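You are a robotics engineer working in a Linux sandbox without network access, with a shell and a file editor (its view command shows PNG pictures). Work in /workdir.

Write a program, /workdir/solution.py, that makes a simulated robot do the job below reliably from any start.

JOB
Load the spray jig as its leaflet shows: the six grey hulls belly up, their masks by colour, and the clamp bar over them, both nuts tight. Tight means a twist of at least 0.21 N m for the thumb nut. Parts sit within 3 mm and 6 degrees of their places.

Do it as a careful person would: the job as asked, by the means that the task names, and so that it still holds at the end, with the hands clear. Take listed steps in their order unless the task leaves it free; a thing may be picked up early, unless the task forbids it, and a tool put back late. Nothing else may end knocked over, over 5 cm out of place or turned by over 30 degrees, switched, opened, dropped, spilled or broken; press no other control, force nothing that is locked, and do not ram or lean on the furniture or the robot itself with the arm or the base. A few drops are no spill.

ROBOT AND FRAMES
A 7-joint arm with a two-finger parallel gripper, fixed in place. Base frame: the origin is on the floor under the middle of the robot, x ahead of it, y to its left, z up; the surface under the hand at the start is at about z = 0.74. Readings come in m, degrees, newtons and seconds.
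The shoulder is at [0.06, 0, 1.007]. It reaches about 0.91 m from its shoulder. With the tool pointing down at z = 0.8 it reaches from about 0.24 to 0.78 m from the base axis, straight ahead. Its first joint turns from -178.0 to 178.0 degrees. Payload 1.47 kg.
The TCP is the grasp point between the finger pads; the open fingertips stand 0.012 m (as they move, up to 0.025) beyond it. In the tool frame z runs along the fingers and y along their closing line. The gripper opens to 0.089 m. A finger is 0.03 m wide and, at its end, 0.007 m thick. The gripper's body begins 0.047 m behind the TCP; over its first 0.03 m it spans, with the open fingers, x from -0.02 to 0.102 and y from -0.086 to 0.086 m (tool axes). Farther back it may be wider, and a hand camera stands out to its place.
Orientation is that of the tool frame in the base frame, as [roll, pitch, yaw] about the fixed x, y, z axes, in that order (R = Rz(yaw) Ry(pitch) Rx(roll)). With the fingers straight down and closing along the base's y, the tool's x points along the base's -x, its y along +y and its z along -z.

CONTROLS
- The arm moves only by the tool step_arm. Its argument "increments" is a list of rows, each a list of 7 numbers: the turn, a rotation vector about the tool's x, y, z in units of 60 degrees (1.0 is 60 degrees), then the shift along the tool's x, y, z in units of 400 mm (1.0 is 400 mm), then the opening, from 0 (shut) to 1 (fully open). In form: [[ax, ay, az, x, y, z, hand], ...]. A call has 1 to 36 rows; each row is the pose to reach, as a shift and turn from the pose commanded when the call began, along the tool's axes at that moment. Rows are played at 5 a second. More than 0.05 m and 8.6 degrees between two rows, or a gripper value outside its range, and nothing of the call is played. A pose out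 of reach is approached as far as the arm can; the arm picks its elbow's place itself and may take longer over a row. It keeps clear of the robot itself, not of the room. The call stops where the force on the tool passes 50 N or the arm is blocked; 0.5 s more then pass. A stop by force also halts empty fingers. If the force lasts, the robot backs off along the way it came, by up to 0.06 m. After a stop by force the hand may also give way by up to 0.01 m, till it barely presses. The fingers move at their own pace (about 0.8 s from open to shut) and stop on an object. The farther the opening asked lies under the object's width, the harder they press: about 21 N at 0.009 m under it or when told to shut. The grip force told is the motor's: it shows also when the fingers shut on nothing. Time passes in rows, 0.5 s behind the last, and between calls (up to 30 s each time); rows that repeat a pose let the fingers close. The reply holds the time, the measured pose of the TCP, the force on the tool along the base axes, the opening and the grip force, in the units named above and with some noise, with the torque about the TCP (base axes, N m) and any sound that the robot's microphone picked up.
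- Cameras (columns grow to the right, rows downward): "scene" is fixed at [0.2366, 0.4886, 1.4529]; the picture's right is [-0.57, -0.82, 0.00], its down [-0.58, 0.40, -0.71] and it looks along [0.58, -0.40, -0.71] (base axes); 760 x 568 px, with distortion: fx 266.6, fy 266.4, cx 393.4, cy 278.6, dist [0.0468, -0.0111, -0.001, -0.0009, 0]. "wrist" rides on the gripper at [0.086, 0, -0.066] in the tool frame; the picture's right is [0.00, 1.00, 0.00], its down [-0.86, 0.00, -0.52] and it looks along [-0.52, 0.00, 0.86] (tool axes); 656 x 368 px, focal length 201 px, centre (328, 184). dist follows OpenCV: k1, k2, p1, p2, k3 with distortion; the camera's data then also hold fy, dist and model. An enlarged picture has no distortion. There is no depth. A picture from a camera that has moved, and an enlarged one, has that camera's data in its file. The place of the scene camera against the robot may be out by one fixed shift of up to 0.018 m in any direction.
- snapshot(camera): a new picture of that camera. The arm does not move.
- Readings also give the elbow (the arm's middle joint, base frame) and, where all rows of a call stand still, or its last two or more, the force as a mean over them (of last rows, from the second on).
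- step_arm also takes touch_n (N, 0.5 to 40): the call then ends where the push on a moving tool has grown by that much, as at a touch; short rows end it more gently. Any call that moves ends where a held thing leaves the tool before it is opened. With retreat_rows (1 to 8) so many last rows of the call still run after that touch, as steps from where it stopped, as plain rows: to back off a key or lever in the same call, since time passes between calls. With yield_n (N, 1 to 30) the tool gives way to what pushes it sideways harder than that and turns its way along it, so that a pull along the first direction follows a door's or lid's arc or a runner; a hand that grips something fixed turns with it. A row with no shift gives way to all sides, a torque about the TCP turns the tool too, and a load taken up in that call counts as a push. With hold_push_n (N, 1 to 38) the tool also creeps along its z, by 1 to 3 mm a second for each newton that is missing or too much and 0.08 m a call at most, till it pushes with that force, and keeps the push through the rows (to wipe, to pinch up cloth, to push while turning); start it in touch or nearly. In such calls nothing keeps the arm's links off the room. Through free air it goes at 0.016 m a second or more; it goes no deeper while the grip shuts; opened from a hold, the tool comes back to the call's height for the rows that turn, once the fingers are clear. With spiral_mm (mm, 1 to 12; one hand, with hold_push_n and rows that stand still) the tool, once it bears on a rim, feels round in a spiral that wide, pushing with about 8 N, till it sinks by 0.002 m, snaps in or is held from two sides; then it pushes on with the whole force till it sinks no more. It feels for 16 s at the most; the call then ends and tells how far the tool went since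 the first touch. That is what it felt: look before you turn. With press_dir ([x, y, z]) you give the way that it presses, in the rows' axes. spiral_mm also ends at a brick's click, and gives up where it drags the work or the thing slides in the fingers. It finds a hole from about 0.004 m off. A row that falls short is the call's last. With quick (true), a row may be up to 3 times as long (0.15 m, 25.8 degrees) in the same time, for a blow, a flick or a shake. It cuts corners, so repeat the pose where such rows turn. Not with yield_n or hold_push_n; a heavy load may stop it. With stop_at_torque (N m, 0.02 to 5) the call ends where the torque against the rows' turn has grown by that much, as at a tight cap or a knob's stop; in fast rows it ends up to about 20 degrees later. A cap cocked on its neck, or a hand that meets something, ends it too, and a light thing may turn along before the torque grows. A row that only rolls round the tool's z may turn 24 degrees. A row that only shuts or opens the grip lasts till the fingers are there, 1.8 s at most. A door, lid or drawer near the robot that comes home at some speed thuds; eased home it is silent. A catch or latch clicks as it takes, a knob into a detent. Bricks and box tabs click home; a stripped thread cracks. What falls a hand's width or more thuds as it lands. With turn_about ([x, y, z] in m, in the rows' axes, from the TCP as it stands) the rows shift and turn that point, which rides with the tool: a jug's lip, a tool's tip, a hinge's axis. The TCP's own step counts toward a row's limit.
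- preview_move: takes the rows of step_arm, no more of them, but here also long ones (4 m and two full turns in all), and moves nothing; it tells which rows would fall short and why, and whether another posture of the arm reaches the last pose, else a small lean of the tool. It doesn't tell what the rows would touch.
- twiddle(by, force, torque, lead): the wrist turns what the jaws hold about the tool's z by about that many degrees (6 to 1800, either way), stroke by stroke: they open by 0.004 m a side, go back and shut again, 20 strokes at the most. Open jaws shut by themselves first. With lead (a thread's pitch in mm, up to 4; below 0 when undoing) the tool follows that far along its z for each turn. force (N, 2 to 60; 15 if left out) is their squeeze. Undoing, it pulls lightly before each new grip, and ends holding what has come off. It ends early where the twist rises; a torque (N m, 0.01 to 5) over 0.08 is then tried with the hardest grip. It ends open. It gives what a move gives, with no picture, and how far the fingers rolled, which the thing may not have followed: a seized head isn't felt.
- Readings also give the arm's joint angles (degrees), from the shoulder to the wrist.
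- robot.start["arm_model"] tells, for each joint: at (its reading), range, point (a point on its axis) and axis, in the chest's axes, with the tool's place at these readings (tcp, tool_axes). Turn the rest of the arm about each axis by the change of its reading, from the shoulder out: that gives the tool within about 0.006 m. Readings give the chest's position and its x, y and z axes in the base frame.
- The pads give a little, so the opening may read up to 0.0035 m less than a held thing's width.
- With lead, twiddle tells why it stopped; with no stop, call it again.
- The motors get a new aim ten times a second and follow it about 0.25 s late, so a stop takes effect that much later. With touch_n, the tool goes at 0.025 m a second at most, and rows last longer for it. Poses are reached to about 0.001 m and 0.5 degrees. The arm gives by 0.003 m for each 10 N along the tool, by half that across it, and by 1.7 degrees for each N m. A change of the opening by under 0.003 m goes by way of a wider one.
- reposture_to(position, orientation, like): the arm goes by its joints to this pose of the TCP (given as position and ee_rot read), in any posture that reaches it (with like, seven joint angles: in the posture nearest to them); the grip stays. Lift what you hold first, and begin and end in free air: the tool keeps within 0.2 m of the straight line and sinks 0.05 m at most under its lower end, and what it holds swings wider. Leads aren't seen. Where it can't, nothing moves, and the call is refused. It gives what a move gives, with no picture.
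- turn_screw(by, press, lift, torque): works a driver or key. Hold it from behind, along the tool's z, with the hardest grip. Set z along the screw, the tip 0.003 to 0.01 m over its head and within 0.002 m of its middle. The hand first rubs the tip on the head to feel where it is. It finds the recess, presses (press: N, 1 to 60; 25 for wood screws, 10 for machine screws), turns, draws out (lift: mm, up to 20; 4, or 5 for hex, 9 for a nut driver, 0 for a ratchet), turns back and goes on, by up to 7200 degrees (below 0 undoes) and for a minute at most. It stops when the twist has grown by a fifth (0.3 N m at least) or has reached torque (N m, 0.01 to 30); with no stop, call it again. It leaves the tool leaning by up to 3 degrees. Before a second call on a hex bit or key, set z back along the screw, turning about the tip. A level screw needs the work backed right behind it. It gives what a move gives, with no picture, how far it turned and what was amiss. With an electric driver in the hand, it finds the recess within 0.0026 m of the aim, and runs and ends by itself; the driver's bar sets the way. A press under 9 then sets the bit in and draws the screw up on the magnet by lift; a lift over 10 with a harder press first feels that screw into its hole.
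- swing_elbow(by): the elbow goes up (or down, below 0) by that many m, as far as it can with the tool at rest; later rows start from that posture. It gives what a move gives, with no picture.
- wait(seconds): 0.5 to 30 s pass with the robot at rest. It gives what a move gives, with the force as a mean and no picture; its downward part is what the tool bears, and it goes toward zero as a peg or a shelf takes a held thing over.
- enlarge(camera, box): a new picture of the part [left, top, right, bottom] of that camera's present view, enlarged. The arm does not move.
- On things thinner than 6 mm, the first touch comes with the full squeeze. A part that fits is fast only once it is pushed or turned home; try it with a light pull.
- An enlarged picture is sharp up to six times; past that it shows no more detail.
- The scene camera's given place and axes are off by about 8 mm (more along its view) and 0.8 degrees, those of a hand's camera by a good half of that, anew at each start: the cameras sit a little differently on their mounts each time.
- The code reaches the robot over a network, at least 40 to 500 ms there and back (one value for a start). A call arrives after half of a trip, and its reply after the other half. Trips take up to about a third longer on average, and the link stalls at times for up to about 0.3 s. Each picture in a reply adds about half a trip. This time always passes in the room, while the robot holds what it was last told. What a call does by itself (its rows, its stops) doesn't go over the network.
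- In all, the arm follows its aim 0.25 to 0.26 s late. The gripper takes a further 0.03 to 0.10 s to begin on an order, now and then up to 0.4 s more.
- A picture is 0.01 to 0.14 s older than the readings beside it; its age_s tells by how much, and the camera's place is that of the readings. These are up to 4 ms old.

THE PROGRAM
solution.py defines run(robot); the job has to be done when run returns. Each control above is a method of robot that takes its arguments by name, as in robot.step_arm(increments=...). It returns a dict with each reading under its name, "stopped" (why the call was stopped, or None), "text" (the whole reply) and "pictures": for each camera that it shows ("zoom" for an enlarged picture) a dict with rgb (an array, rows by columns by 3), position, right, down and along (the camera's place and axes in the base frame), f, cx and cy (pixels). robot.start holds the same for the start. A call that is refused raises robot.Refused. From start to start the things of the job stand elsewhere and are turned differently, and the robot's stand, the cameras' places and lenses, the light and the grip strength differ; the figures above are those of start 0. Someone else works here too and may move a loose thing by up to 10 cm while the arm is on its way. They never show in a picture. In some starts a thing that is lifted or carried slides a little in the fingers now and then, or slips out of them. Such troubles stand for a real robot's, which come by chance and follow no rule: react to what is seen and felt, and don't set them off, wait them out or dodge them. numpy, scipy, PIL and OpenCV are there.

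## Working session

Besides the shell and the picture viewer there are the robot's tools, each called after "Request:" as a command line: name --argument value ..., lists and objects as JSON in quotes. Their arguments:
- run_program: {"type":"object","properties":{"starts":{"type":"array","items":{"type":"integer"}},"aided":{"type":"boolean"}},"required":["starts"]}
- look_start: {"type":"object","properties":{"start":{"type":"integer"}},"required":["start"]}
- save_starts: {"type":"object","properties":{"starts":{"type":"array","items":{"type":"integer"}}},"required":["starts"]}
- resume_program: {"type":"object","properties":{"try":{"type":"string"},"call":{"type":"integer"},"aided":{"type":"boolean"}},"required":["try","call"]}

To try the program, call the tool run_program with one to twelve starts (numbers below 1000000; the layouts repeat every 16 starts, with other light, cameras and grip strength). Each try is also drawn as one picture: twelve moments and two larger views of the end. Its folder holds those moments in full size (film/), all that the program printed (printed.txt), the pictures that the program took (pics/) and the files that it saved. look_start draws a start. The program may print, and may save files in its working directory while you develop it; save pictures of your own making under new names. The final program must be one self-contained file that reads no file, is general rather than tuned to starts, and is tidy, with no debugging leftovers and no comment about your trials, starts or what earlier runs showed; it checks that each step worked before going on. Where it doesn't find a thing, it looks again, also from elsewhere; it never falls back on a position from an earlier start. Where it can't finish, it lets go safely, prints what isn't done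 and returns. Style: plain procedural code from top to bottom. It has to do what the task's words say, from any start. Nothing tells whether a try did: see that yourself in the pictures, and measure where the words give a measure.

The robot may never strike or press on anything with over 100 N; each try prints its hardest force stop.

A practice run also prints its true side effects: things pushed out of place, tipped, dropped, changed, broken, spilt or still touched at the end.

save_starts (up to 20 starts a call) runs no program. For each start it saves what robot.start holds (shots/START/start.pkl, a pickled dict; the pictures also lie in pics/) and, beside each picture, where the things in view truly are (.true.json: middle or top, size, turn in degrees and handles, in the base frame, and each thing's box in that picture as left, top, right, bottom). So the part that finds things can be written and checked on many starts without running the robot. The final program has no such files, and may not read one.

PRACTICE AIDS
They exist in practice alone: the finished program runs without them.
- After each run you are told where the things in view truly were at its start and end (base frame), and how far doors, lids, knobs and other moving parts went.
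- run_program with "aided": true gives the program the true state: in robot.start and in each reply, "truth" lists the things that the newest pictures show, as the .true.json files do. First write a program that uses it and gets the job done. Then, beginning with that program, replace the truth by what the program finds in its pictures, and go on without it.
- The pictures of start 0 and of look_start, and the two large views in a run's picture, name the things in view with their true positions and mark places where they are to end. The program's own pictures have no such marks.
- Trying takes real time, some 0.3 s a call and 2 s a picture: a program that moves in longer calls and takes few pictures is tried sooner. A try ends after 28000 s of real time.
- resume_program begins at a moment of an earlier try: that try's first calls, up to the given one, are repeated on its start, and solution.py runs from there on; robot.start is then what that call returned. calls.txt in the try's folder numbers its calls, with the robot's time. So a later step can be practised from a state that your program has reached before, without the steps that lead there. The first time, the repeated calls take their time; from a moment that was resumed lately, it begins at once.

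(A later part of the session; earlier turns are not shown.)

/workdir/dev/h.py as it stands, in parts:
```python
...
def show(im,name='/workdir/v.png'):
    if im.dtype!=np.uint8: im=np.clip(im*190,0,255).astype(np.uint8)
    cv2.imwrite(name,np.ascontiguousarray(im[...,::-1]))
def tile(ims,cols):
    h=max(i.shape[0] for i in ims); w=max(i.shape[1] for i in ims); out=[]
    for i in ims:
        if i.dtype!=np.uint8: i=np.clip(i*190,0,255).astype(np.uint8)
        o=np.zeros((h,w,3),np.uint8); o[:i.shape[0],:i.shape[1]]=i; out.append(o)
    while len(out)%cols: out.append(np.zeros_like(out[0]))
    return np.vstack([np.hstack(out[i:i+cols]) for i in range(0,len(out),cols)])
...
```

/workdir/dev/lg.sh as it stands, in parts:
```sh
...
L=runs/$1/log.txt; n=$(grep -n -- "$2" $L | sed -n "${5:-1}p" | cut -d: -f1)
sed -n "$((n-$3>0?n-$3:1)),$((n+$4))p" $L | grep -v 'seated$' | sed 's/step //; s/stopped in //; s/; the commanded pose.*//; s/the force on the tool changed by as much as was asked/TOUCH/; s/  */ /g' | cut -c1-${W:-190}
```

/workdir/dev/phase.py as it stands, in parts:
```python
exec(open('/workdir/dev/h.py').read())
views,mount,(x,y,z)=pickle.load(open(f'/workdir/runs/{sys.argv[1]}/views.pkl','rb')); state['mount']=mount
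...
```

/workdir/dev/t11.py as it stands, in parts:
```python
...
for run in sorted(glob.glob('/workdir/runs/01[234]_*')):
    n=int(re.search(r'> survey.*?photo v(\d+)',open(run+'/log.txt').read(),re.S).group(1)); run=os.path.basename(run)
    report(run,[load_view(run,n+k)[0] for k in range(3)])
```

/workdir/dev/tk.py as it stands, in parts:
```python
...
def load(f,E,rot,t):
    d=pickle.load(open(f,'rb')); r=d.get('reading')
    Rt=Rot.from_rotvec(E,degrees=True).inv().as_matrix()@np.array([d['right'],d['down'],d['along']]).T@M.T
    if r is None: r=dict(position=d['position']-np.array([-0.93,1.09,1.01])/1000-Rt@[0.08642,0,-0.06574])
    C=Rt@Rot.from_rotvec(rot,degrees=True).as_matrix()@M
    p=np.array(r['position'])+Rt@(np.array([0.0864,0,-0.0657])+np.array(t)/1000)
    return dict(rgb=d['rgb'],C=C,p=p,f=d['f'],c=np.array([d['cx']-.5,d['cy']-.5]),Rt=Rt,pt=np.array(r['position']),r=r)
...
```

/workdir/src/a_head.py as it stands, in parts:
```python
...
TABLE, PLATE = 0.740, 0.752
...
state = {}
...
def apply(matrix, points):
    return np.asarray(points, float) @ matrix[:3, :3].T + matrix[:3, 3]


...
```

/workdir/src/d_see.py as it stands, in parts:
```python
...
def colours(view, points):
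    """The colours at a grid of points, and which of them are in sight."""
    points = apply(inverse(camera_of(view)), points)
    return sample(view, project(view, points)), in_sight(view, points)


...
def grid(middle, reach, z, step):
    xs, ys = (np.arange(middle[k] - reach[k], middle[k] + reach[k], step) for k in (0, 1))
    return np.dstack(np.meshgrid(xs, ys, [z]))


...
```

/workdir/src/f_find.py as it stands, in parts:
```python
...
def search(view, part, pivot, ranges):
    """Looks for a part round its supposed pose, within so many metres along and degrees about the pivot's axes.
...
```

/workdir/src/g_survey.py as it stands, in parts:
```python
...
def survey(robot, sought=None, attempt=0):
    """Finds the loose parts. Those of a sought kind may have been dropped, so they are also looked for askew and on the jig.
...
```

```bash
cd /workdir; cat src/i_handle* src/j_run*
```

```text
# ---------------------------------------------------------------- handling parts

def look_at(robot, part, leeway):
    """Measures a part under the hand. Raises Trouble if it is not about where it was supposed to be."""
    kind = part['kind']
    if kind == 'bar':
        at, support = look_at_bar(robot, part)
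    else:
        view = photograph(robot, body_points(part), leeway)
        ranges = (0.006, 0, 0, 12 * (lean(part['pose']) > 45)) if is_round(kind) else (0, 0, 0, 1000 * leeway)
        at, support = search(view, part, pose(*middle_of(part)), (leeway, leeway, *ranges))
        for guess in [at, part['pose']] if support < KINDS[kind]['least'] + 0.2 else []:
            askew, better = fit_askew(view, kind, guess, (0, -0.07, 0.07))
            at, support = (askew, better) if better > support + 0.03 else (at, support)
    if support < KINDS[kind]['least']:
        state['doubts'].append(middle_of(part))
        raise Trouble(f'a {kind} is not where it was thought to be')
    part.update(pose=at, measured=True)


def look_at_bar(robot, bar):
    """The bar's pose from a picture of each end."""
    at, views = bar['pose'], []
    for end in sorted(apply(at, [(stud, 0, 0.008) for stud in STUDS]), key=lambda end: abs(end[0] - state['aim'][0, 3])):
        side = np.sign(end[0] - at[0, 3])
        views.append(look_from(robot, hand_pose(end[0] - 0.05 * side, end[1], 0.875, 90 - 90 * side), [end], 0.03))
    for leeway in (0.012, 0.006, 0.002):
        at, support = fit(views, 'bar', at, [0.005, 0.005, 0.008, 0, 0.03, 0.02], leeway)
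    return at, support


def look_at_grip(robot):
    """Measures how the held part sits in the fingers, between which it may slide and swing. Returns whether it could."""
    part = state['held']
    part['pose'] = state['tool'] @ part['grip']
    view = photograph(robot, body_points(part), 0.008)
    part['pose'] = view['tool'] @ part['grip']
    pivot = view['tool'] @ pose(z=fingertip(part['width']) - 0.005)
    at, support = search(view, part, pivot, (0.01 * (part['kind'] != 'bar'), 0, 0.01, 0, 20, 0))
    if support > KINDS[part['kind']]['least']:
        part['grip'] = inverse(view['tool']) @ at
    return support > KINDS[part['kind']]['least']


def pick_up(robot, part, plan):
    travel(robot, raised(plan['tool'], 0.03), plan['opening'])
    settle(robot, plan['tool'])
    if abs(set_fingers(robot, 0) - plan['width']) > 0.003:
        set_fingers(robot, plan['opening'])
        raise Trouble(f'the fingers did not close on the {part["kind"]} as planned')
    # The pads centre and straighten the part, so only an error along them stays.
    error = (inverse(plan['tool']) @ state['tool'])[:3, 3] * [1, 0, 1]
    part.update(grip=inverse(plan['tool'] @ pose(*error)) @ plan['pose'], width=plan['width'])
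    state['held'] = part
    move(robot, raised(state['aim'], 0.02), step=0.01)


def gap_over(goal):
    return (state['tool'] @ state['held']['grip'] - goal)[2, 3]


def lower(robot, goals, rim, exactly):
    """Takes the held part to the easiest of the goals, which it returns, and lowers it till it bears."""
    part = state['held']
    _, goal = best_goal(part['kind'], goals, part['grip'], part['width'], solids(part))
    if goal is not None:
        travel(robot, raised(goal @ inverse(part['grip']), rim + 0.012))
        if not look_at_grip(robot) and exactly:
            raise Trouble(f'the {part["kind"]} does not sit as it should in the fingers')
    if goal is None or strain(goal @ inverse(part['grip'])) == np.inf:
        raise Trouble(f'the {part["kind"]} cannot be set down as it is held')
    settle(robot, raised(goal @ inverse(part['grip']), rim + 0.003), KINDS[part['kind']]['size'][0])
    feel(robot, raised(goal @ inverse(part['grip']), -0.003), 5)
    if state['reply']['width'] < part['width'] / 2:
        raise Trouble(f'the {part["kind"]} has slipped out of the fingers')
    return goal


def insert(robot, seat):
    """Lowers the held part into a seat. If it stays on a rim, it feels round for the way in, more widely each time."""
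    goals, step = poses_in(seat), STEPS[seat['kind']]
    for spiral in (1, 2, 3):
        goal = lower(robot, goals, step['rim'], True)
        if gap_over(goal) > step['gap']:
            play(robot, [state['aim']] * 2, hold_push_n=8, spiral_mm=spiral, press_dir=(state['aim'][:3, :3].T @ -UP).tolist())
            state['aim'] = state['tool']
        if gap_over(goal) < step['gap']:
            return
        goals = [goal]
    raise Trouble(f'a {seat["kind"]} would not go into its place')


def release(robot):
    part, state['held'] = state['held'], None
    part.update(pose=state['tool'] @ part['grip'], measured=False)
    set_fingers(robot, part['width'] + RELEASE)
    play(robot, [raised(state['aim'], 0.012)])
    move(robot, raised(state['aim'], HOVER - 0.012), step=0.02)


def note_seat(part):
    """Counts a part as in place if it has been measured there. A nut need only sit on its stud."""
    for seat in free_seats(part['kind']):
        at = inverse(state['jig'] @ seat['pose']) @ part['pose']
        turn = 0 if is_round(part['kind']) else abs(wrap(heading(at))) if part['kind'] == 'hull' else abs(wrap(2 * heading(at))) / 2
        off = np.linalg.norm(at[:3, 3] * [1, 1, 0.2 if part['kind'] == 'nut' else 1])
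        if matches(seat, part) and off < 0.0025 and turn < 4 and lean(at) < (10 if is_round(part['kind']) else 4):
            part['seat'] = seat


def put_in_place(robot):
    part = state['held']
    seat = seat_for(part)
    insert(robot, seat)
    if part['kind'] == 'nut':
        stroke(robot)
    release(robot)
    part['pose'] = min(poses_in(seat), key=lambda at: difference(at, part['pose'])[1])
    look_at(robot, part, 0.005)
    note_seat(part)


def set_aside(robot):
    lower(robot, free_spots(state['held']), 0.005, False)
    release(robot)


def drag(robot, part, plan):
    """Presses lightly on a part with the shut fingers and draws it nearer."""
    travel(robot, raised(plan['tool'], 0.02), 0.0)
    if not feel(robot, raised(plan['tool'], -0.006), 3):
        raise Trouble(f'the fingers did not meet the {part["kind"]}')
    start = state['aim']
    end = raised(plan['end'], (start - plan['tool'])[2, 3])
    if not play(robot, line(start, end, 0.012), hold_push_n=4, press_dir=(start[:3, :3].T @ -UP).tolist()):
        part.update(pose=pose(*plan['pull']) @ part['pose'], measured=False)
    state['aim'] = state['tool']
    move(robot, raised(state['aim'], HOVER))


# ---------------------------------------------------------------- the nuts

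def roll(robot, angle, step=22, **options):
    """Turns the hand about its own axis till the last joint is at that angle."""
    turn = angle - posture(state['aim'])[2]
    count = int(abs(turn) / step) + 1
    return play(robot, [state['aim'] @ pose(yaw=turn * row / count) for row in range(1, count + 1)], **options)


def stroke(robot):
    """Turns the nut in the fingers clockwise as far as the wrist goes, with a light push that makes the thread take."""
    roll(robot, HALF_STROKE, hold_push_n=3, stop_at_torque=0.12)
    state['aim'] = state['tool']


def hard_stroke(robot):
    """A slow stroke with the hardest grip, under which a seated nut yields little by little. Returns whether it resisted."""
    set_fingers(robot, 0)
    roll(robot, HALF_STROKE, step=2.5)
    return state['reply']['torque'][2] > 0.07


def twist_test(robot, torque):
    """Tightens the nut further. Returns whether the wrist felt that much twist."""
    stopped = note(robot.twiddle(by=1080, force=15, torque=torque, lead=1))['stopped']
    state['aim'] = state['tool']
    return 'rose to the torque' in (stopped or '')


def nut_height(robot, nut):
    """How far a nut on its stud is from its seat."""
    seat = state['jig'] @ nut['seat']['pose']
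    nut['pose'] = raised(seat, 0.003)
    nut['pose'], support = search(photograph(robot, body_points(nut), 0.008), nut, seat, (0.001, 0.001, 0.005, 0, 0, 0))
    if support < KINDS['nut']['least']:
        nut['seat'] = None
        raise Trouble('a nut is no longer on its stud')
    return (nut['pose'] - seat)[2, 3]


def screw_down(robot, nut):
    """Runs a nut down its stud in light strokes, tightens it in hard ones, and goes on till the wrist feels the twist."""
    x, y, z = apply(state['jig'], nut['seat']['pose'][:3, 3])
    start = hand_pose(x, y, z + 0.003 + fingertip(NUT), bearing((x, y)) + HALF_STROKE)
    opening, twists, resisted, reached = NUT + 0.012, list(TWISTS), 0, False
    move(robot, raised(state['aim'], max(0, start[2, 3] + HOVER - state['aim'][2, 3])))
    travel(robot, raised(start, 0.02), opening)
    for _ in range(36):
        height = nut_height(robot, nut)
        nut['tight'] = reached and height < 0.0015
        if nut['tight'] or not twists:
            break
        roll(robot, -HALF_STROKE)
        settle(robot, raised(start, height))
        set_fingers(robot, NUT - 0.004)
        if height >= 0.0015:
            stroke(robot)
        elif resisted < HARD_STROKES:
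            resisted += hard_stroke(robot)
        else:
            reached = twist_test(robot, twists.pop(0))
        set_fingers(robot, opening)
    move(robot, raised(state['aim'], HOVER))
    if not nut['tight']:
        raise Trouble('a nut would not get tight')


# ---------------------------------------------------------------- the job

def slack_nuts():
    return [part for part in state['parts'] if part['kind'] == 'nut' and part['seat'] is not None and not part.get('tight')]


def step_due():
    """The first of the leaflet's steps that is not finished, or None."""
    return next((kind for kind in STEPS if free_seats(kind)), 'nut' if slack_nuts() else None)


def advance(robot, kind):
    """Deals with one part: puts it in place, or makes that possible."""
    if kind == 'nut' and slack_nuts():
        screw_down(robot, slack_nuts()[0])
        return
    part, way, plan = choose(kind)
    if part['kind'] != 'bar':
        travel(robot, raised(plan['tool'], HOVER), max(plan['opening'], 0.03))
    look_at(robot, part, 0.012)
    note_seat(part)
    plan = way(part) if part['seat'] is None else None
    if plan and way is dragging_plan:
        drag(robot, part, plan)
    elif plan:
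        pick_up(robot, part, plan)
        (put_in_place if way is seating_plan else set_aside)(robot)


def check_step(robot, kind):
    """Looks at the jig after a step. Hulls and masks that do not show in their nests are taken up again."""
    follow_jig(robot)
    if kind in ('hull', 'mask'):
        view = photograph(robot, corners(*REGIONS[-1][1:]))
        for part in state['parts']:
            if part['kind'] == kind and fit([view], kind, part['pose'], [0.001, 0.001, 0.001, 0, 0, 0.01], 0.002)[1] < KINDS[kind]['least']:
                part.update(seat=None, measured=False)


def let_go(robot):
    """Frees the hand after a setback and lifts it clear. What it still holds is set down on the bench."""
    part = state['held']
    if part is not None and set_fingers(robot, 0) > part['width'] / 2:
        try:
            set_aside(robot)
        except Trouble:
            feel(robot, moved_to(state['aim'], *state['aim'][:2, 3], TABLE), 5)
    state['held'] = None
    set_fingers(robot, max(state['reply']['width'] + 0.004, 0.02))
    play(robot, line(state['aim'], raised(state['aim'], max(0.01, CARRY + 0.05 - state['aim'][2, 3])), 0.02))


def load_jig(robot):
    """Works through the leaflet. After a setback it looks over the whole bench again; it gives up when nothing helps."""
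    setbacks, idle, troubled = 0, 0, False
    while step_due() and setbacks < 7 and idle < 16:
        kind = step_due()
        left, idle = len(free_seats(kind)), idle + 1
        try:
            if troubled:
                follow_jig(robot)
                survey(robot, kind, setbacks - 1)
            troubled = False
            unwind_arm(robot)
            advance(robot, kind)
            if step_due() != kind:
                check_step(robot, kind)
        except (Trouble, robot.Refused) as trouble:
            print(f'Setback: {trouble}.')
            let_go(robot)
            setbacks, troubled = setbacks + 1, True
        if len(free_seats(kind)) < left:
            setbacks, idle = 0, 0


def run(robot):
    state.update(from_base=np.eye(4), jig=np.eye(4), mount=CAMERA_MOUNT, offsets=[], white=np.float32([180, 180, 180]),
                 focal=robot.start['pictures']['wrist']['f'], opening=FULL_OPENING, held=None, board=None, parts=[], seats=[], doubts=[])
    note(robot.start)
    state['aim'] = state['tool']
    try:
        find_jig(robot)
        if not measure_jig(robot) and not measure_jig(robot):
            raise Trouble('the labels of the jig could not be measured')
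        state['seats'] = read_leaflet(robot)
        survey(robot)
        load_jig(robot)
    except (Trouble, robot.Refused) as trouble:
        print(f'Stopped: {trouble}.')
        let_go(robot)
    if not state['seats']:
        print('Not done: nothing has been loaded.')
    elif step_due():
        missing = [f'{len(free_seats(kind))} x {kind} not in place' for kind in STEPS if free_seats(kind)]
        print('Not done: ' + ', '.join(missing + ['a nut not tight'] * len(slack_nuts())) + '.')
    else:
        print('The jig is loaded and both nuts are tight.')
```

```bash
cd /workdir; cat runs/027_start128/printed.txt | head -40; cat dev/hooks.py; grep -n "passed its limit\|in the way" runs/027_start128/log.txt | cut -c1-200
```

```text
Setback: a hull is not where it was thought to be.
Setback: something is in the way of the hand.
Setback: a move was cut short: stopped in row 25: the force on the tool passed its limit at 50 N (the readings are from after the stop); the commanded pose is now the measured one.
Setback: something is in the way of the hand.
Setback: something is in the way of the hand.
Setback: something is in the way of the hand.
Setback: something is in the way of the hand.
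Setback: something is in the way of the hand.
The jig is loaded and both nuts are tight.


# ================================================================ development hooks
import pickle, time, traceback, os
np.set_printoptions(precision=1, suppress=True, linewidth=220)
DEV = {'n': 0, 'stages': None}
def log(*a):
    with open('log.txt', 'a') as f: f.write(' '.join(map(str, a)) + '\n')
def fmt(P): return '%s y%.1f l%.1f' % (P[:3, 3] * 1000, heading(P), lean(P))
def now(): return 't%.0f' % state['reply']['t']
def snap_state(): return {k: v for k, v in state.items() if k not in ('reply', 'offsets')}
class Spy:
    def __init__(self, robot): self._r = robot; self.calls = 0
    def __getattr__(self, name):
        f = getattr(self._r, name)
        if not callable(f) or name == 'Refused': return f
        def g(**kw):
            self.calls += 1
            held = DEV.pop('armed', None) if name == 'step_arm' else None
            if held is not None:
                rows = kw['increments']; k = RNG.integers(0, len(rows)); rows = (rows + rows[-1:] * 3)[:min(k + 4, 36)]
                kw['increments'] = [row[:6] + [(held['width'] + 0.012) / FULL_OPENING if i >= k else row[6]] for i, row in enumerate(rows)]
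                log('FORCED DROP', held['kind'], 'row', k, 'at', (state['aim'] @ pose(*np.array(rows[min(k, len(rows) - 1)][3:6]) * 0.4))[:3, 3] * 1000)
            r = f(**kw)
            if held is not None: r['stopped'] = 'forced drop of ' + held['kind']
            if 'position' in r:
                T = state['from_base'] @ pose(*r['position'], *r['ee_rot'][::-1]); q = r['joint angles']; m = posture(T)
                log('  c%d t%.0f %s %s %s hy%.1f l%.1f F%s Tz%.2f w%.1f/%.0f q%s m%.2f,%d,%d %s' % (self.calls, r['t'], name[:4], len(kw.get('increments', [])), T[:3, 3] * 1000, wrap(hand_yaw(T)), lean(T), np.array(r['ft_force']), r['torque'][2], r['width'] * 1000, r['finger_force'],
                    np.round(q).astype(int), m[0], m[1], m[2], ' '.join(k[:5] for k in kw if k not in ('increments',))), r['stopped'] or '',
                    *(['\n      ' + '; '.join(l for l in r['text'].split('\n') if not l.startswith(('t:', 'position', 'ee_rot', 'ft_force', 'torque', 'width', 'finger_force', 'joint angles', 'elbow', 'chest')))] if 'spiral_mm' in kw or 'sound' in r['text'] or name == 'twiddle' else []))
            return r
        return g
_photograph = photograph
def photograph(robot, points=None, margin=0.0):
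    view = _photograph(robot, points, margin)
    DEV['n'] += 1; view['n'] = DEV['n']
    small = dict(view, image=np.uint8(np.round(view['image'] * state['white'])), white=state['white'])
    pickle.dump({'view': small, 'state': snap_state(), 'call': robot.calls}, open('v%03d.pkl' % DEV['n'], 'wb'))
    log('  photo v%03d c%d zoom %.1f' % (DEV['n'], robot.calls, view['focal'] / state['focal']))
    return view
_search = search
def search(view, part, pivot, ranges):
    at, support = _search(view, part, pivot, ranges)
    log('  search v%03d %s s%.2f %s moved %s' % (view['n'], part['kind'], support, fmt(at), untwist(inverse(part['pose']) @ at) * [1000, 1000, 1000, 57.3, 57.3, 57.3]))
    pickle.dump({'kind': part['kind'], 'prior': part['pose'], 'at': at, 'pivot': pivot, 'ranges': ranges}, open('s%03d.pkl' % view['n'], 'wb'))
    return at, support
def traced(name, after=None):
    f = globals()[name]
    def g(*a, **k):
        log('>', name, now())
        try: r = f(*a, **k)
        except Trouble as e:
            log('TROUBLE', name, e); raise
        if after: log('<', name, after(r, *a))
        return r
    globals()[name] = g
def parts_text(): return ''.join('\n      %s %s s%.2f %s %s' % (p['kind'], p['colour'], p['worth'], fmt(p['pose']), 'seated' if p['seat'] else '') for p in state['parts'])
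traced('find_jig', lambda r, *a: 'shoulder %s' % (shoulder() * 1000))
traced('measure_jig', lambda r, *a: '%s jig %s mount %s' % (r, fmt(state['jig']), untwist(inverse(CAMERA_MOUNT) @ state['mount']) * [1000, 1000, 1000, 57.3, 57.3, 57.3]))
traced('follow_jig', lambda r, *a: 'jig %s %.2f' % (state['jig'][:2, 3] * 1000, heading(state['jig'])))
traced('read_leaflet', lambda r, *a: [s['colour'] for s in r if s['kind'] == 'mask'])
traced('survey', lambda r, *a: 'board %s %s' % (state['board'] is not None and fmt(state['board']), parts_text()))
traced('choose', lambda r, *a: '%s %s %s %s tool %s hy%.0f open %.0f' % (r[1].__name__, r[0]['kind'], r[0]['colour'], fmt(r[0]['pose']), fmt(r[2]['tool']), hand_yaw(r[2]['tool']), r[2]['opening'] * 1000))
traced('look_at', lambda r, robot, part, *a: '%s %s' % (part['kind'], fmt(part['pose'])))
traced('look_at_bar', lambda r, *a: 's%.2f' % r[1])
traced('nut_height', lambda r, *a: 'H %.2f' % (r * 1000))
traced('check_step', lambda r, *a: 'seated %d' % sum(p['seat'] is not None for p in state['parts']))
traced('lower', lambda r, *a: 'goal %s GAP %.1f' % (fmt(r), gap_over(r) * 1000))
traced('put_in_place', lambda r, *a: 'seated %d' % sum(p['seat'] is not None for p in state['parts']))
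for _name in ('pick_up', 'set_aside', 'drag', 'screw_down', 'let_go', 'take_stance'): traced(_name)
_due = step_due
def step_due():
    if DEV['stages'] is None: return _due()
    return next((kind for kind in DEV['stages'] if free_seats(kind)), 'nut' if slack_nuts() and DEV.get('screw', True) else None)
_advance = advance
def advance(robot, kind):
    if not DEV.get('screw', True):
        for p in slack_nuts(): p['tight'] = True
        if not free_seats(kind): return
    _advance(robot, kind)
RNG = np.random.default_rng()
_travel = travel
def travel(robot, target, opening=None):
    held = state['held']
    if held is not None and difference(state['aim'], target)[0] > 0.05 and RNG.random() < DEV.get('drop', {}).get(held['kind'], 0): DEV['armed'] = held
    _travel(robot, target, opening)
_run = run
def run(robot):
    robot = Spy(robot)
    try: _run(robot)
    except Exception:
        log(traceback.format_exc()); print(traceback.format_exc()[-600:])
    log('END', now(), parts_text())
215:TROUBLE pick_up something is in the way of the hand
260:  c128 t318 step 26 [-367.   194.6  844. ] hy-156.9 l0.4 F[-0.5  0.   0.8] Tz-0.01 w53.5/0 q[ 18  54  29  61 -25  71 -68] m0.61,67,-79  stopped in row 25: the force on the tool passed its limit at
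313:TROUBLE pick_up something is in the way of the hand
366:TROUBLE pick_up something is in the way of the hand
419:TROUBLE pick_up something is in the way of the hand
783:TROUBLE pick_up something is in the way of the hand
836:TROUBLE pick_up something is in the way of the hand
```

View /workdir/start0/pics/000_scene.png

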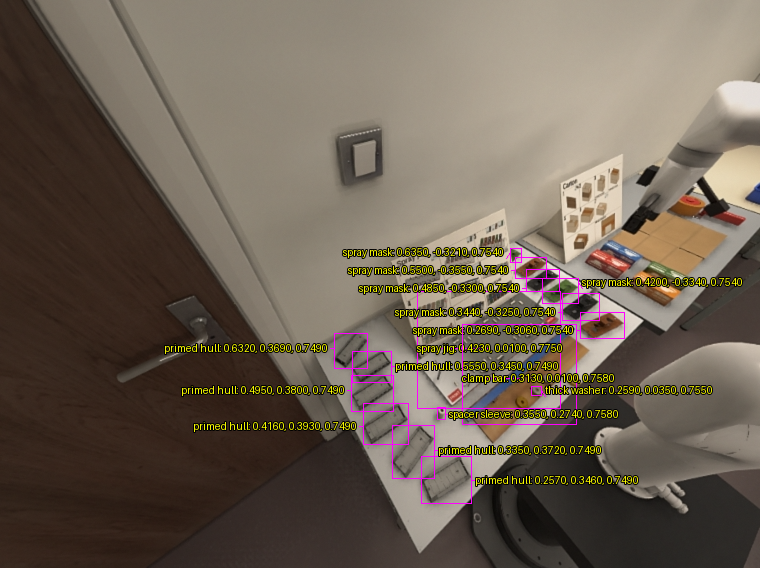

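```bash
cd /workdir; sed -n 195,320p runs/027_start128/log.txt | grep -v '^      \(hull\|mask\|sleeve\|bar\|nut\|washer\)' | sed 's/step //; s/stopped in //; s/; the commanded pose.*//; s/the force on the tool changed by as much as was asked/TOUCH/; s/  */ /g' | cut -c1-200
```

```text
 c101 t237 3 [ 32.7 -8.2 780.9] hy90.6 l0.3 F[0.3 0.5 0.3] Tz0.00 w41.1/25 q[-26 2 22 151 -1 27 -3] m0.29,26,-4 touch row 3: TOUCH
< lower goal [ 32.2 -8.7 752. ] y90.4 l0.0 GAP -0.3
 c102 t238 1 [ 32.7 -8.2 780.9] hy90.6 l0.4 F[0.3 0.5 0.1] Tz0.02 w47.7/0 q[-26 2 22 151 -1 27 -3] m0.29,26,-4 
 c103 t239 1 [ 33.8 -9.7 791.9] hy90.6 l0.4 F[-0.4 1. -0.2] Tz-0.03 w47.7/0 q[-26 0 22 151 1 29 -5] m0.29,29,-4 
 c104 t240 3 [ 33.1 -8.9 826.3] hy90.6 l0.4 F[ 0.4 0.2 -0.4] Tz0.01 w47.7/0 q[-25 -6 22 150 5 36 -8] m0.29,35,-4 
> look_at t240
 photo v027 c105 zoom 2.7
 search v027 hull s0.70 [ 32.4 -7.3 752. ] y90.5 l0.8 moved [ 1.4 -0.2 -0. 0. 0.8 0.2]
< look_at hull [ 32.4 -7.3 752. ] y90.5 l0.8
< put_in_place seated 3
> choose t240
< choose seating_plan hull grey [-359.7 197.9 740.1] y-156.9 l0.0 tool [-368. 194.4 769.1] y-156.9 l0.0 hy203 open 54
 c106 t248 28 [-367.3 195.4 815.3] hy-157.0 l0.4 F[-2.7 0.2 0.2] Tz0.02 w53.8/0 q[ 18 56 28 63 -26 66 -68] m0.61,63,-78 
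> look_at t248
 photo v028 c107 zoom 2.5
 search v028 hull s0.65 [-359.8 199. 740. ] y-157.1 l0.0 moved [-0.3 -1.1 -0.1 -0. -0. -0.2]
< look_at hull [-359.8 199. 740. ] y-157.1 l0.0
> pick_up t248
 c108 t251 2 [-367.7 195.4 798. ] hy-157.0 l0.3 F[-2.4 -1.1 -1.2] Tz0.01 w53.8/0 q[ 18 57 28 63 -26 65 -67] m0.61,62,-78 
 c109 t252 6 [-368.5 195.2 797.8] hy-156.9 l0.3 F[-2.1 1.7 -0.8] Tz0.08 w53.8/0 q[ 18 58 28 63 -26 65 -67] m0.61,61,-78 touch row 2: TOUCH
TROUBLE pick_up something is in the way of the hand
> let_go t252
 c110 t253 1 [-368.1 194.4 796.8] hy-156.8 l0.2 F[-5.5 -0.3 -1.5] Tz0.09 w56.9/0 q[ 18 57 28 64 -26 65 -67] m0.61,61,-79 
 c111 t255 4 [-368.1 194.1 871.1] hy-156.7 l0.1 F[-3.3 1. -2.4] Tz0.07 w56.9/0 q[ 18 53 29 59 -24 74 -69] m0.62,70,-79 
> follow_jig t255
 c112 t261 25 [ -1.1 -60.5 979. ] hy89.8 l14.6 F[ 0.3 0. -0.7] Tz0.01 w88.9/0 q[-18 -48 17 156 17 56 -11] m0.26,54,3 
 c113 t262 1 [ -1.1 -60.4 979. ] hy89.8 l14.6 F[-0.5 -0.3 -0.3] Tz0.00 w88.9/0 q[-18 -48 17 156 17 56 -11] m0.26,54,3 
 photo v029 c114 zoom 5.9
 photo v030 c115 zoom 6.0
< follow_jig jig [ 0.1 -8.7] 0.37
> survey t262
 c116 t268 18 [281.4 16.6 970.3] hy-0.5 l21.9 F[ 0.2 0.8 -0.4] Tz-0.01 w88.9/0 q[-49 -7 21 128 -22 51 76] m0.40,51,77 
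 c117 t269 1 [281.4 16.5 970.3] hy-0.5 l21.9 F[ 0.9 2.2 -0.8] Tz0.00 w88.9/0 q[-49 -7 21 128 -22 51 76] m0.40,51,77 
 photo v031 c118 zoom 1.6
 c119 t280 19 [ -0.5 -128.4 969.2] hy90.1 l0.1 F[0. 0.4 0.9] Tz-0.01 w88.9/0 q[-18 -50 16 155 13 75 -10] m0.27,72,2 
 c120 t281 1 [ -0.4 -128.3 969.3] hy90.1 l0.1 F[-0.4 0.4 -0.4] Tz-0.04 w88.9/0 q[-18 -50 16 155 13 75 -10] m0.27,72,2 
 photo v032 c121 zoom 1.4
 c122 t291 18 [-280.9 16.1 972.2] hy180.0 l22.1 F[-0.1 -0.7 0.2] Tz0.00 w88.9/0 q[ 3 -5 26 125 28 51 -76] m0.41,50,-74 
 c123 t292 1 [-280.9 16. 972.2] hy179.9 l22.1 F[ 0.1 -0.1 -0.3] Tz0.04 w88.9/0 q[ 3 -5 26 125 28 51 -76] m0.41,50,-74 
 photo v033 c124 zoom 1.6
 c125 t303 18 [ 1.1 -61.6 979.9] hy90.0 l14.9 F[-0.8 -0.1 -0.7] Tz0.01 w88.9/0 q[-17 -48 17 156 16 56 -12] m0.26,54,2 
 c126 t304 1 [ 1.1 -61.5 979.9] hy90.0 l14.9 F[-1. -0.2 -0.1] Tz-0.01 w88.9/0 q[-17 -48 17 156 16 56 -12] m0.26,54,2 
 photo v034 c127 zoom 1.6
< survey board [ 0.9 -145.7 740. ] y0.3 l0.0 
> choose t304
< choose seating_plan hull grey [-359.7 198. 740.1] y-156.9 l0.0 tool [-367.9 194.5 769.1] y-156.9 l0.0 hy203 open 54
 c128 t318 26 [-367. 194.6 844. ] hy-156.9 l0.4 F[-0.5 0. 0.8] Tz-0.01 w53.5/0 q[ 18 54 29 61 -25 71 -68] m0.61,67,-79 row 25: the force on the tool passed its limit at 50 N (the readings are from aft
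> let_go t318
 c129 t319 1 [-367.1 193.9 843.3] hy-156.9 l0.4 F[-2.5 -1.5 -0.5] Tz0.00 w57.5/0 q[ 18 54 29 61 -25 70 -68] m0.61,67,-79 
 c130 t320 2 [-368.7 194.1 872.7] hy-156.9 l0.3 F[-3.4 0.3 -0.8] Tz0.09 w57.5/0 q[ 18 53 29 58 -24 74 -69] m0.62,71,-78 
> follow_jig t320
 c131 t326 25 [ -0.7 -59.8 981.8] hy89.8 l14.7 F[ 0.9 0.1 -0.3] Tz-0.03 w88.7/0 q[-18 -48 18 156 17 57 -11] m0.26,54,3 
 c132 t328 1 [ -0.7 -59.8 981.8] hy89.8 l14.7 F[ 0. -0.2 0.2] Tz0.01 w88.7/0 q[-18 -48 18 156 17 57 -11] m0.26,54,3 
 photo v035 c133 zoom 5.9
 photo v036 c134 zoom 6.0
< follow_jig jig [ 0.3 -8.5] 0.37
> survey t328
 c135 t333 18 [261.1 32.3 970.7] hy-0.0 l22.1 F[-0.4 -0.2 -0.4] Tz0.02 w88.7/0 q[-49 -6 24 126 -23 52 79] m0.41,53,80 
 c136 t334 1 [261. 32.3 970.8] hy-0.0 l22.1 F[-0.2 0.2 -0.3] Tz0.02 w88.7/0 q[-49 -6 24 126 -23 52 79] m0.41,53,80 
 photo v037 c137 zoom 1.6
 c138 t345 18 [ -17.6 -112.8 967.8] hy89.7 l0.1 F[ 0.4 -0.3 0.2] Tz0.03 w88.7/0 q[-17 -47 19 153 15 73 -8] m0.28,70,6 
 c139 t346 1 [ -17.6 -112.6 967.9] hy89.7 l0.1 F[-0.5 -0.2 0.3] Tz-0.02 w88.7/0 q[-17 -46 19 153 15 73 -8] m0.28,70,6 
 photo v038 c140 zoom 1.4
 c141 t356 18 [-300.8 33.6 969.8] hy-179.9 l21.9 F[ 0.9 -0.9 -1. ] Tz0.02 w88.7/0 q[ 0 0 31 121 24 50 -73] m0.43,49,-73 
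 c142 t357 1 [-300.8 33.4 969.8] hy-179.9 l21.9 F[-0.2 0.1 -0.8] Tz0.01 w88.7/0 q[ 0 0 31 121 24 50 -73] m0.43,49,-73 
 photo v039 c143 zoom 1.6
 c144 t368 18 [-19.6 -44.9 981.1] hy90.2 l14.6 F[-0.5 -0.6 0. ] Tz0.00 w88.7/0 q[-17 -44 20 153 17 55 -8] m0.27,52,7 
 c145 t369 1 [-19.6 -44.8 981.1] hy90.2 l14.6 F[ 0.5 -0.8 0.3] Tz0.00 w88.7/0 q[-17 -44 20 153 17 55 -8] m0.27,52,7 
 photo v040 c146 zoom 1.7
< survey board [ 0.9 -145.7 740. ] y0.3 l0.0 
> choose t369
< choose seating_plan hull grey [-359.6 198.3 740.1] y-157.0 l0.0 tool [-367.9 194.7 769.1] y-157.0 l0.0 hy203 open 54
 c147 t385 26 [-366.9 194.7 814.9] hy-156.9 l0.1 F[0.2 0.4 0.2] Tz0.00 w53.9/0 q[ 17 56 30 63 -26 67 -67] m0.61,63,-79 
> look_at t385
 photo v041 c148 zoom 2.5
 search v041 hull s0.65 [-359.7 199. 739.7] y-157.1 l0.0 moved [-0.2 -0.7 -0.3 -0. -0. -0.1]
< look_at hull [-359.7 199. 739.7] y-157.1 l0.0
> pick_up t385
 c149 t387 2 [-367.6 195.7 799.8] hy-156.9 l0.5 F[-5.4 -2.2 1.2] Tz-0.02 w53.4/0 q[ 17 57 29 64 -27 65 -67] m0.61,61,-79 
 c150 t388 7 [-367.5 195.6 799.7] hy-156.9 l0.6 F[-1.1 -0.4 -0.2] Tz0.01 w53.6/0 q[ 17 57 29 64 -27 64 -67] m0.61,60,-79 touch row 2: TOUCH
TROUBLE pick_up something is in the way of the hand
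> let_go t388
 c151 t390 1 [-367.7 194.4 798.8] hy-156.9 l0.3 F[-5. -1.1 -0.1] Tz-0.04 w57.1/0 q[ 17 57 29 64 -27 65 -67] m0.61,61,-79 
 c152 t391 4 [-370. 194.1 869.4] hy-157.0 l0.2 F[-2.9 -0.6 -2.1] Tz0.09 w57.1/0 q[ 18 53 30 59 -25 73 -68] m0.62,70,-78 
> follow_jig t391
 c153 t397 25 [ -1.5 -59.8 982.3] hy89.6 l14.6 F[-0.4 -0.3 -0.2] Tz-0.01 w88.7/0 q[-18 -48 18 156 17 57 -11] m0.26,54,4 
 c154 t398 1 [ -1.5 -59.7 982.3] hy89.6 l14.6 F[ 1.3 -0.5 -0.1] Tz0.01 w88.7/0 q[-18 -48 18 156 17 57 -11] m0.26,54,4 
 photo v042 c155 zoom 6.0
```

```bash
cd /workdir; grep -H "< measure_jig" runs/01[5-9]_*/log.txt runs/027_*/log.txt | cut -c1-170; grep -n "change_frame" src/*.py src_v1/*.py; sed -n 770,790p runs/027_start128/log.txt | cut -c1-200
```

```text
runs/015_start116/log.txt:< measure_jig True jig [ 3.8 -6.4  0. ] y-0.1 l0.0 mount [ 1.7  4.6 15.6  0.  -0.4 -0. ]
runs/015_start118/log.txt:< measure_jig True jig [-7.5  1.   0. ] y0.2 l0.0 mount [ 0.1 -1.   3.5  0.5  0.3 -0.4]
runs/015_start121/log.txt:< measure_jig True jig [-5.6 -1.2  0. ] y0.2 l0.0 mount [-0.5 -6.9  1.7 -0.2  0.  -0.1]
runs/015_start123/log.txt:< measure_jig True jig [-3.3 -1.3  0. ] y0.3 l0.0 mount [-0.1 -0.7 10.3  0.1 -0.3 -0.2]
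runs/018_start132/log.txt:< measure_jig True jig [1.  3.6 0. ] y0.1 l0.0 mount [-2.4  1.7 -7.2  0.   0.3  0. ]
runs/018_start135/log.txt:< measure_jig True jig [4.9 6.3 0. ] y0.1 l0.0 mount [-1.9  4.4 -2.8  0.   0.7  0. ]
runs/018_start137/log.txt:< measure_jig True jig [ 4.1 -5.5  0. ] y-0.3 l0.0 mount [-5.1  3.9  2.2  0.1  0.1  0.3]
runs/018_start139/log.txt:< measure_jig True jig [2.8 3.5 0. ] y0.2 l0.0 mount [ 3.4  3.7  1.3 -0.1 -0.2 -0.2]
runs/027_start128/log.txt:< measure_jig True jig [ 0.2 -8.7  0. ] y0.3 l0.0 mount [-7.2 -1.7  0.5  0.2 -0.3 -0.2]
runs/027_start129/log.txt:< measure_jig True jig [-5.7  2.7  0. ] y0.0 l0.0 mount [ 3.8 -6.3 -1.6 -0.2  0.   0.1]
runs/027_start130/log.txt:< measure_jig True jig [-3.   9.1  0. ] y-0.3 l0.0 mount [ 3.5  2.7 -8.7  0.7  0.4  0.3]
runs/027_start131/log.txt:< measure_jig True jig [-3.5  3.1  0. ] y0.1 l0.0 mount [-1.6 -1.5  0.6  0.3  0.7  0.1]
runs/027_start133/log.txt:< measure_jig True jig [4.1 6.1 0. ] y-0.1 l0.0 mount [ 5.8  1.9  8.5 -0.2  0.2  0.2]
runs/027_start134/log.txt:< measure_jig True jig [-0.   1.1  0. ] y0.2 l0.0 mount [ 1.5 -2.7  7.8 -0.5 -0.1 -0.2]
src/b_move.py:104:def change_frame(origin):
src/g_survey.py:50:            change_frame(jig)
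src_v1/b_move.py:96:def change_frame(origin):
src_v1/g_survey.py:25:            change_frame(jig)
  search v092 mask s0.73 [ 32.5  -8.2 761.1] y90.5 l0.1 moved [ 0.4 -0.3  0.1 -0.1  0.1  0.1]
< look_at mask [ 32.5  -8.2 761.1] y90.5 l0.1
< put_in_place seated 11
> choose t927
< choose seating_plan mask green [330.5 205.4 740. ] y5.2 l0.0 tool [330.5 205.4 778.2] y5.2 l0.0 hy5 open 29
  c387 t933 step 24 [329.7 204.8 822.6] hy5.2 l0.5 F[-4.5  1.4  3.4] Tz0.09 w29.5/0 q[-24  46  -8  75   7  59  52] m0.58,59,55  
> look_at t933
  photo v093 c388 zoom 2.1
  search v093 mask s0.76 [330.7 205.4 740.3] y5.0 l0.4 moved [ 0.2  0.   0.4  0.4 -0.  -0.2]
< look_at mask [330.7 205.4 740.3] y5.0 l0.4
> pick_up t933
  c389 t936 step 2 [329.5 205.1 806.8] hy5.1 l0.4 F[-3.   0.5  0.9] Tz0.04 w28.7/0 q[-24  47  -8  75   7  58  52] m0.58,57,55  
  c390 t937 step 6 [329.5 204.9 805.2] hy5.0 l0.2 F[-1.1  0.7 -1.4] Tz0.05 w28.7/0 q[-24  47  -8  75   7  58  53] m0.58,57,56 touch stopped in row 2: the force on the tool changed by as much as was as
TROUBLE pick_up something is in the way of the hand
> let_go t937
  c391 t938 step 1 [330.3 203.4 804.5] hy5.3 l0.2 F[-4.3  2.  -1. ] Tz0.15 w31.9/0 q[-24  47  -8  76   7  58  52] m0.58,57,55  
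  c392 t940 step 4 [331.6 203.6 870.8] hy4.9 l0.0 F[-6.   1.1 -1.5] Tz0.07 w31.9/0 q[-24  43  -8  71   6  66  53] m0.59,65,56  
> follow_jig t940
  c393 t945 step 22 [  0.5 -58.2 982.4] hy89.7 l14.6 F[ 0.4  0.2 -0.1] Tz0.02 w88.7/0 q[  0 -45   2 156   2  55   1] m0.26,54,3  
  c394 t946 step 1 [  0.5 -58.1 982.5] hy89.7 l14.5 F[ 0.4 -0.2  0.3] Tz-0.01 w88.7/0 q[  0 -45   2 156   2  55   1] m0.26,54,3  
  photo v094 c395 zoom 5.9
```

```bash
cd /workdir; cat dev/h.py | head -40; cat dev/sub.py; ls runs | tr '\n' ' '
```

```text
# offline harness
import pickle,glob,sys,os,time
for f in sorted(glob.glob('/workdir/src/*.py')): exec(compile(open(f).read(),f,'exec'))
np.set_printoptions(precision=2,suppress=True,linewidth=200)
def reset(run,jig=None):
    state.clear(); state.update(from_base=np.eye(4),mount=CAMERA_MOUNT,offsets=[],white=np.float32([180,180,180]),focal=201.3,opening=FULL_OPENING)
    for f in sorted(glob.glob(f'/workdir/runs/{run}/*.pkl'))[:40]:
        d=pickle.load(open(f,'rb'))
        if 'reading' in d: note(d['reading']); develop(d)
        if d.get('jig'): jig=d['jig']
        elif d.get('truth'): jig=([t for t in d['truth'] if t['name']=='spray jig'] or [jig])[0]
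    state['run']=run
    return pose(*jig['centre'][:2],0,jig['yaw']) if isinstance(jig,dict) else jig
def V(name):
    d=pickle.load(open(f'/workdir/runs/{state["run"]}/{name}.pkl','rb')); note(d['reading']); v=develop(d); state['offsets'].pop(); v['truth']=d.get('truth'); return v
def show(im,name='/workdir/v.png'):
    if im.dtype!=np.uint8: im=np.clip(im*190,0,255).astype(np.uint8)
    cv2.imwrite(name,np.ascontiguousarray(im[...,::-1]))
def tile(ims,cols):
    h=max(i.shape[0] for i in ims); w=max(i.shape[1] for i in ims); out=[]
    for i in ims:
        if i.dtype!=np.uint8: i=np.clip(i*190,0,255).astype(np.uint8)
        o=np.zeros((h,w,3),np.uint8); o[:i.shape[0],:i.shape[1]]=i; out.append(o)
    while len(out)%cols: out.append(np.zeros_like(out[0]))
    return np.vstack([np.hstack(out[i:i+cols]) for i in range(0,len(out),cols)])
def draw(view,items,scale=1,text=None):
    im=np.clip(view['image']*190,0,255).astype(np.uint8); im=cv2.resize(im,None,fx=scale,fy=scale,interpolation=cv2.INTER_CUBIC)
    for shape,P in items:
        at=inverse(camera_of(view))@P; pts=apply(at,shape[:,0])
        k=showing(shape,inverse(at)[:3,3]); s=in_sight(view,pts)
        for p,ss in zip(project(view,pts[k]),s[k]):
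            q=(p+.5)*scale-.5
            if np.abs(q).max()<5000: cv2.circle(im,tuple(np.round(q*16).astype(int)),10,(255,0,255) if ss else (0,120,255),-1,cv2.LINE_AA,4)
    if text: cv2.putText(im,text,(3,12),0,.45,(255,255,0),1)
    return im
RUNS=[f'011_start{s}' for s in (100,101,102,103,106,107,108,109,110,111)]
def calibrated(r):
    J=reset(r); state['from_base']=inverse(J); state['jig']=np.eye(4)
    balance(V('scan15'))
    S=[]
def sub(p,a,b):
    s=open(p).read(); assert s.count(a)==1,(p,a,s.count(a)); open(p,'w').write(s.replace(a,b))
def between(p,a,b,new):
    s=open(p).read(); i=s.index(a); j=s.index(b,i) if b else len(s); open(p,'w').write(s[:i]+new+s[j:])
002_start1 003_start1 004_start1 005_start1 006_start0 006_start1000 006_start11 006_start13 006_start17 006_start2 006_start3 006_start33 006_start5 006_start54321 006_start6 006_start8 007_start1 008_start1 009_start1 010_start1 010_start4 010_start7 010_start9 011_start100 011_start101 011_start102 011_start103 011_start104 011_start105 011_start106 011_start107 011_start108 011_start109 011_start110 011_start111 012_start100 012_start104 012_start107 012_start110 013_start100 013_start101 013_start103 013_start106 014_start107 014_start110 014_start112 014_start121 015_start116 015_start118 015_start121 015_start123 016_start123 017_start123 018_start132 018_start135 018_start137 018_start139 019_start137 020_start137 021_start137 022_start137 023_start137 024_start137 025_start137 026_start137 027_start128 027_start129 027_start130 027_start131 027_start133 027_start134 
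```

```bash
cd /workdir; cat > dev/t20.py <<'E'
exec(open('/workdir/dev/h.py').read())
import re
runs=sorted(glob.glob('runs/01[2-8]_*'))+sorted(glob.glob('runs/027_*'))
ims=[];done=set()
for r in runs[::-1]:
    L=int(r.split('start')[1])%16
    if L in done or not os.path.exists(r+'/log.txt'): continue
    log=open(r+'/log.txt').read()
    m=re.search(r'> survey.*?< survey',log,re.S)
    if not m: continue
    ns=re.findall(r'photo v(\d+)',m.group(0))
    row=[]
    for n,side in ((ns[2],-1),(ns[0],1)):
        d=pickle.load(open(f'{r}/v{n}.pkl','rb')); state.update(d['state']); v=d['view']; v['image']=v['image'].astype(np.float32)/v['white']
        pts=grid((side*0.37,0.26),(0.16,0.05),TABLE,0.0007)[::-1]
        im,seen=colours(v,apply(state['jig'],pts)); im=np.clip(im*170*seen[...,None],0,255).astype(np.uint8)
        k=np.argmin(abs(pts[:,0,1]-0.267)); im[k,::6]=(255,0,0)
        row.append(im)
    im=np.hstack(row); cv2.putText(im,str(L),(3,14),0,.5,(255,255,0),1); ims.append((L,im)); done.add(L)
ims.sort(key=lambda a:a[0]); show(tile([i for _,i in ims],2))
E
python dev/t20.py
```

```text
(no output)
```

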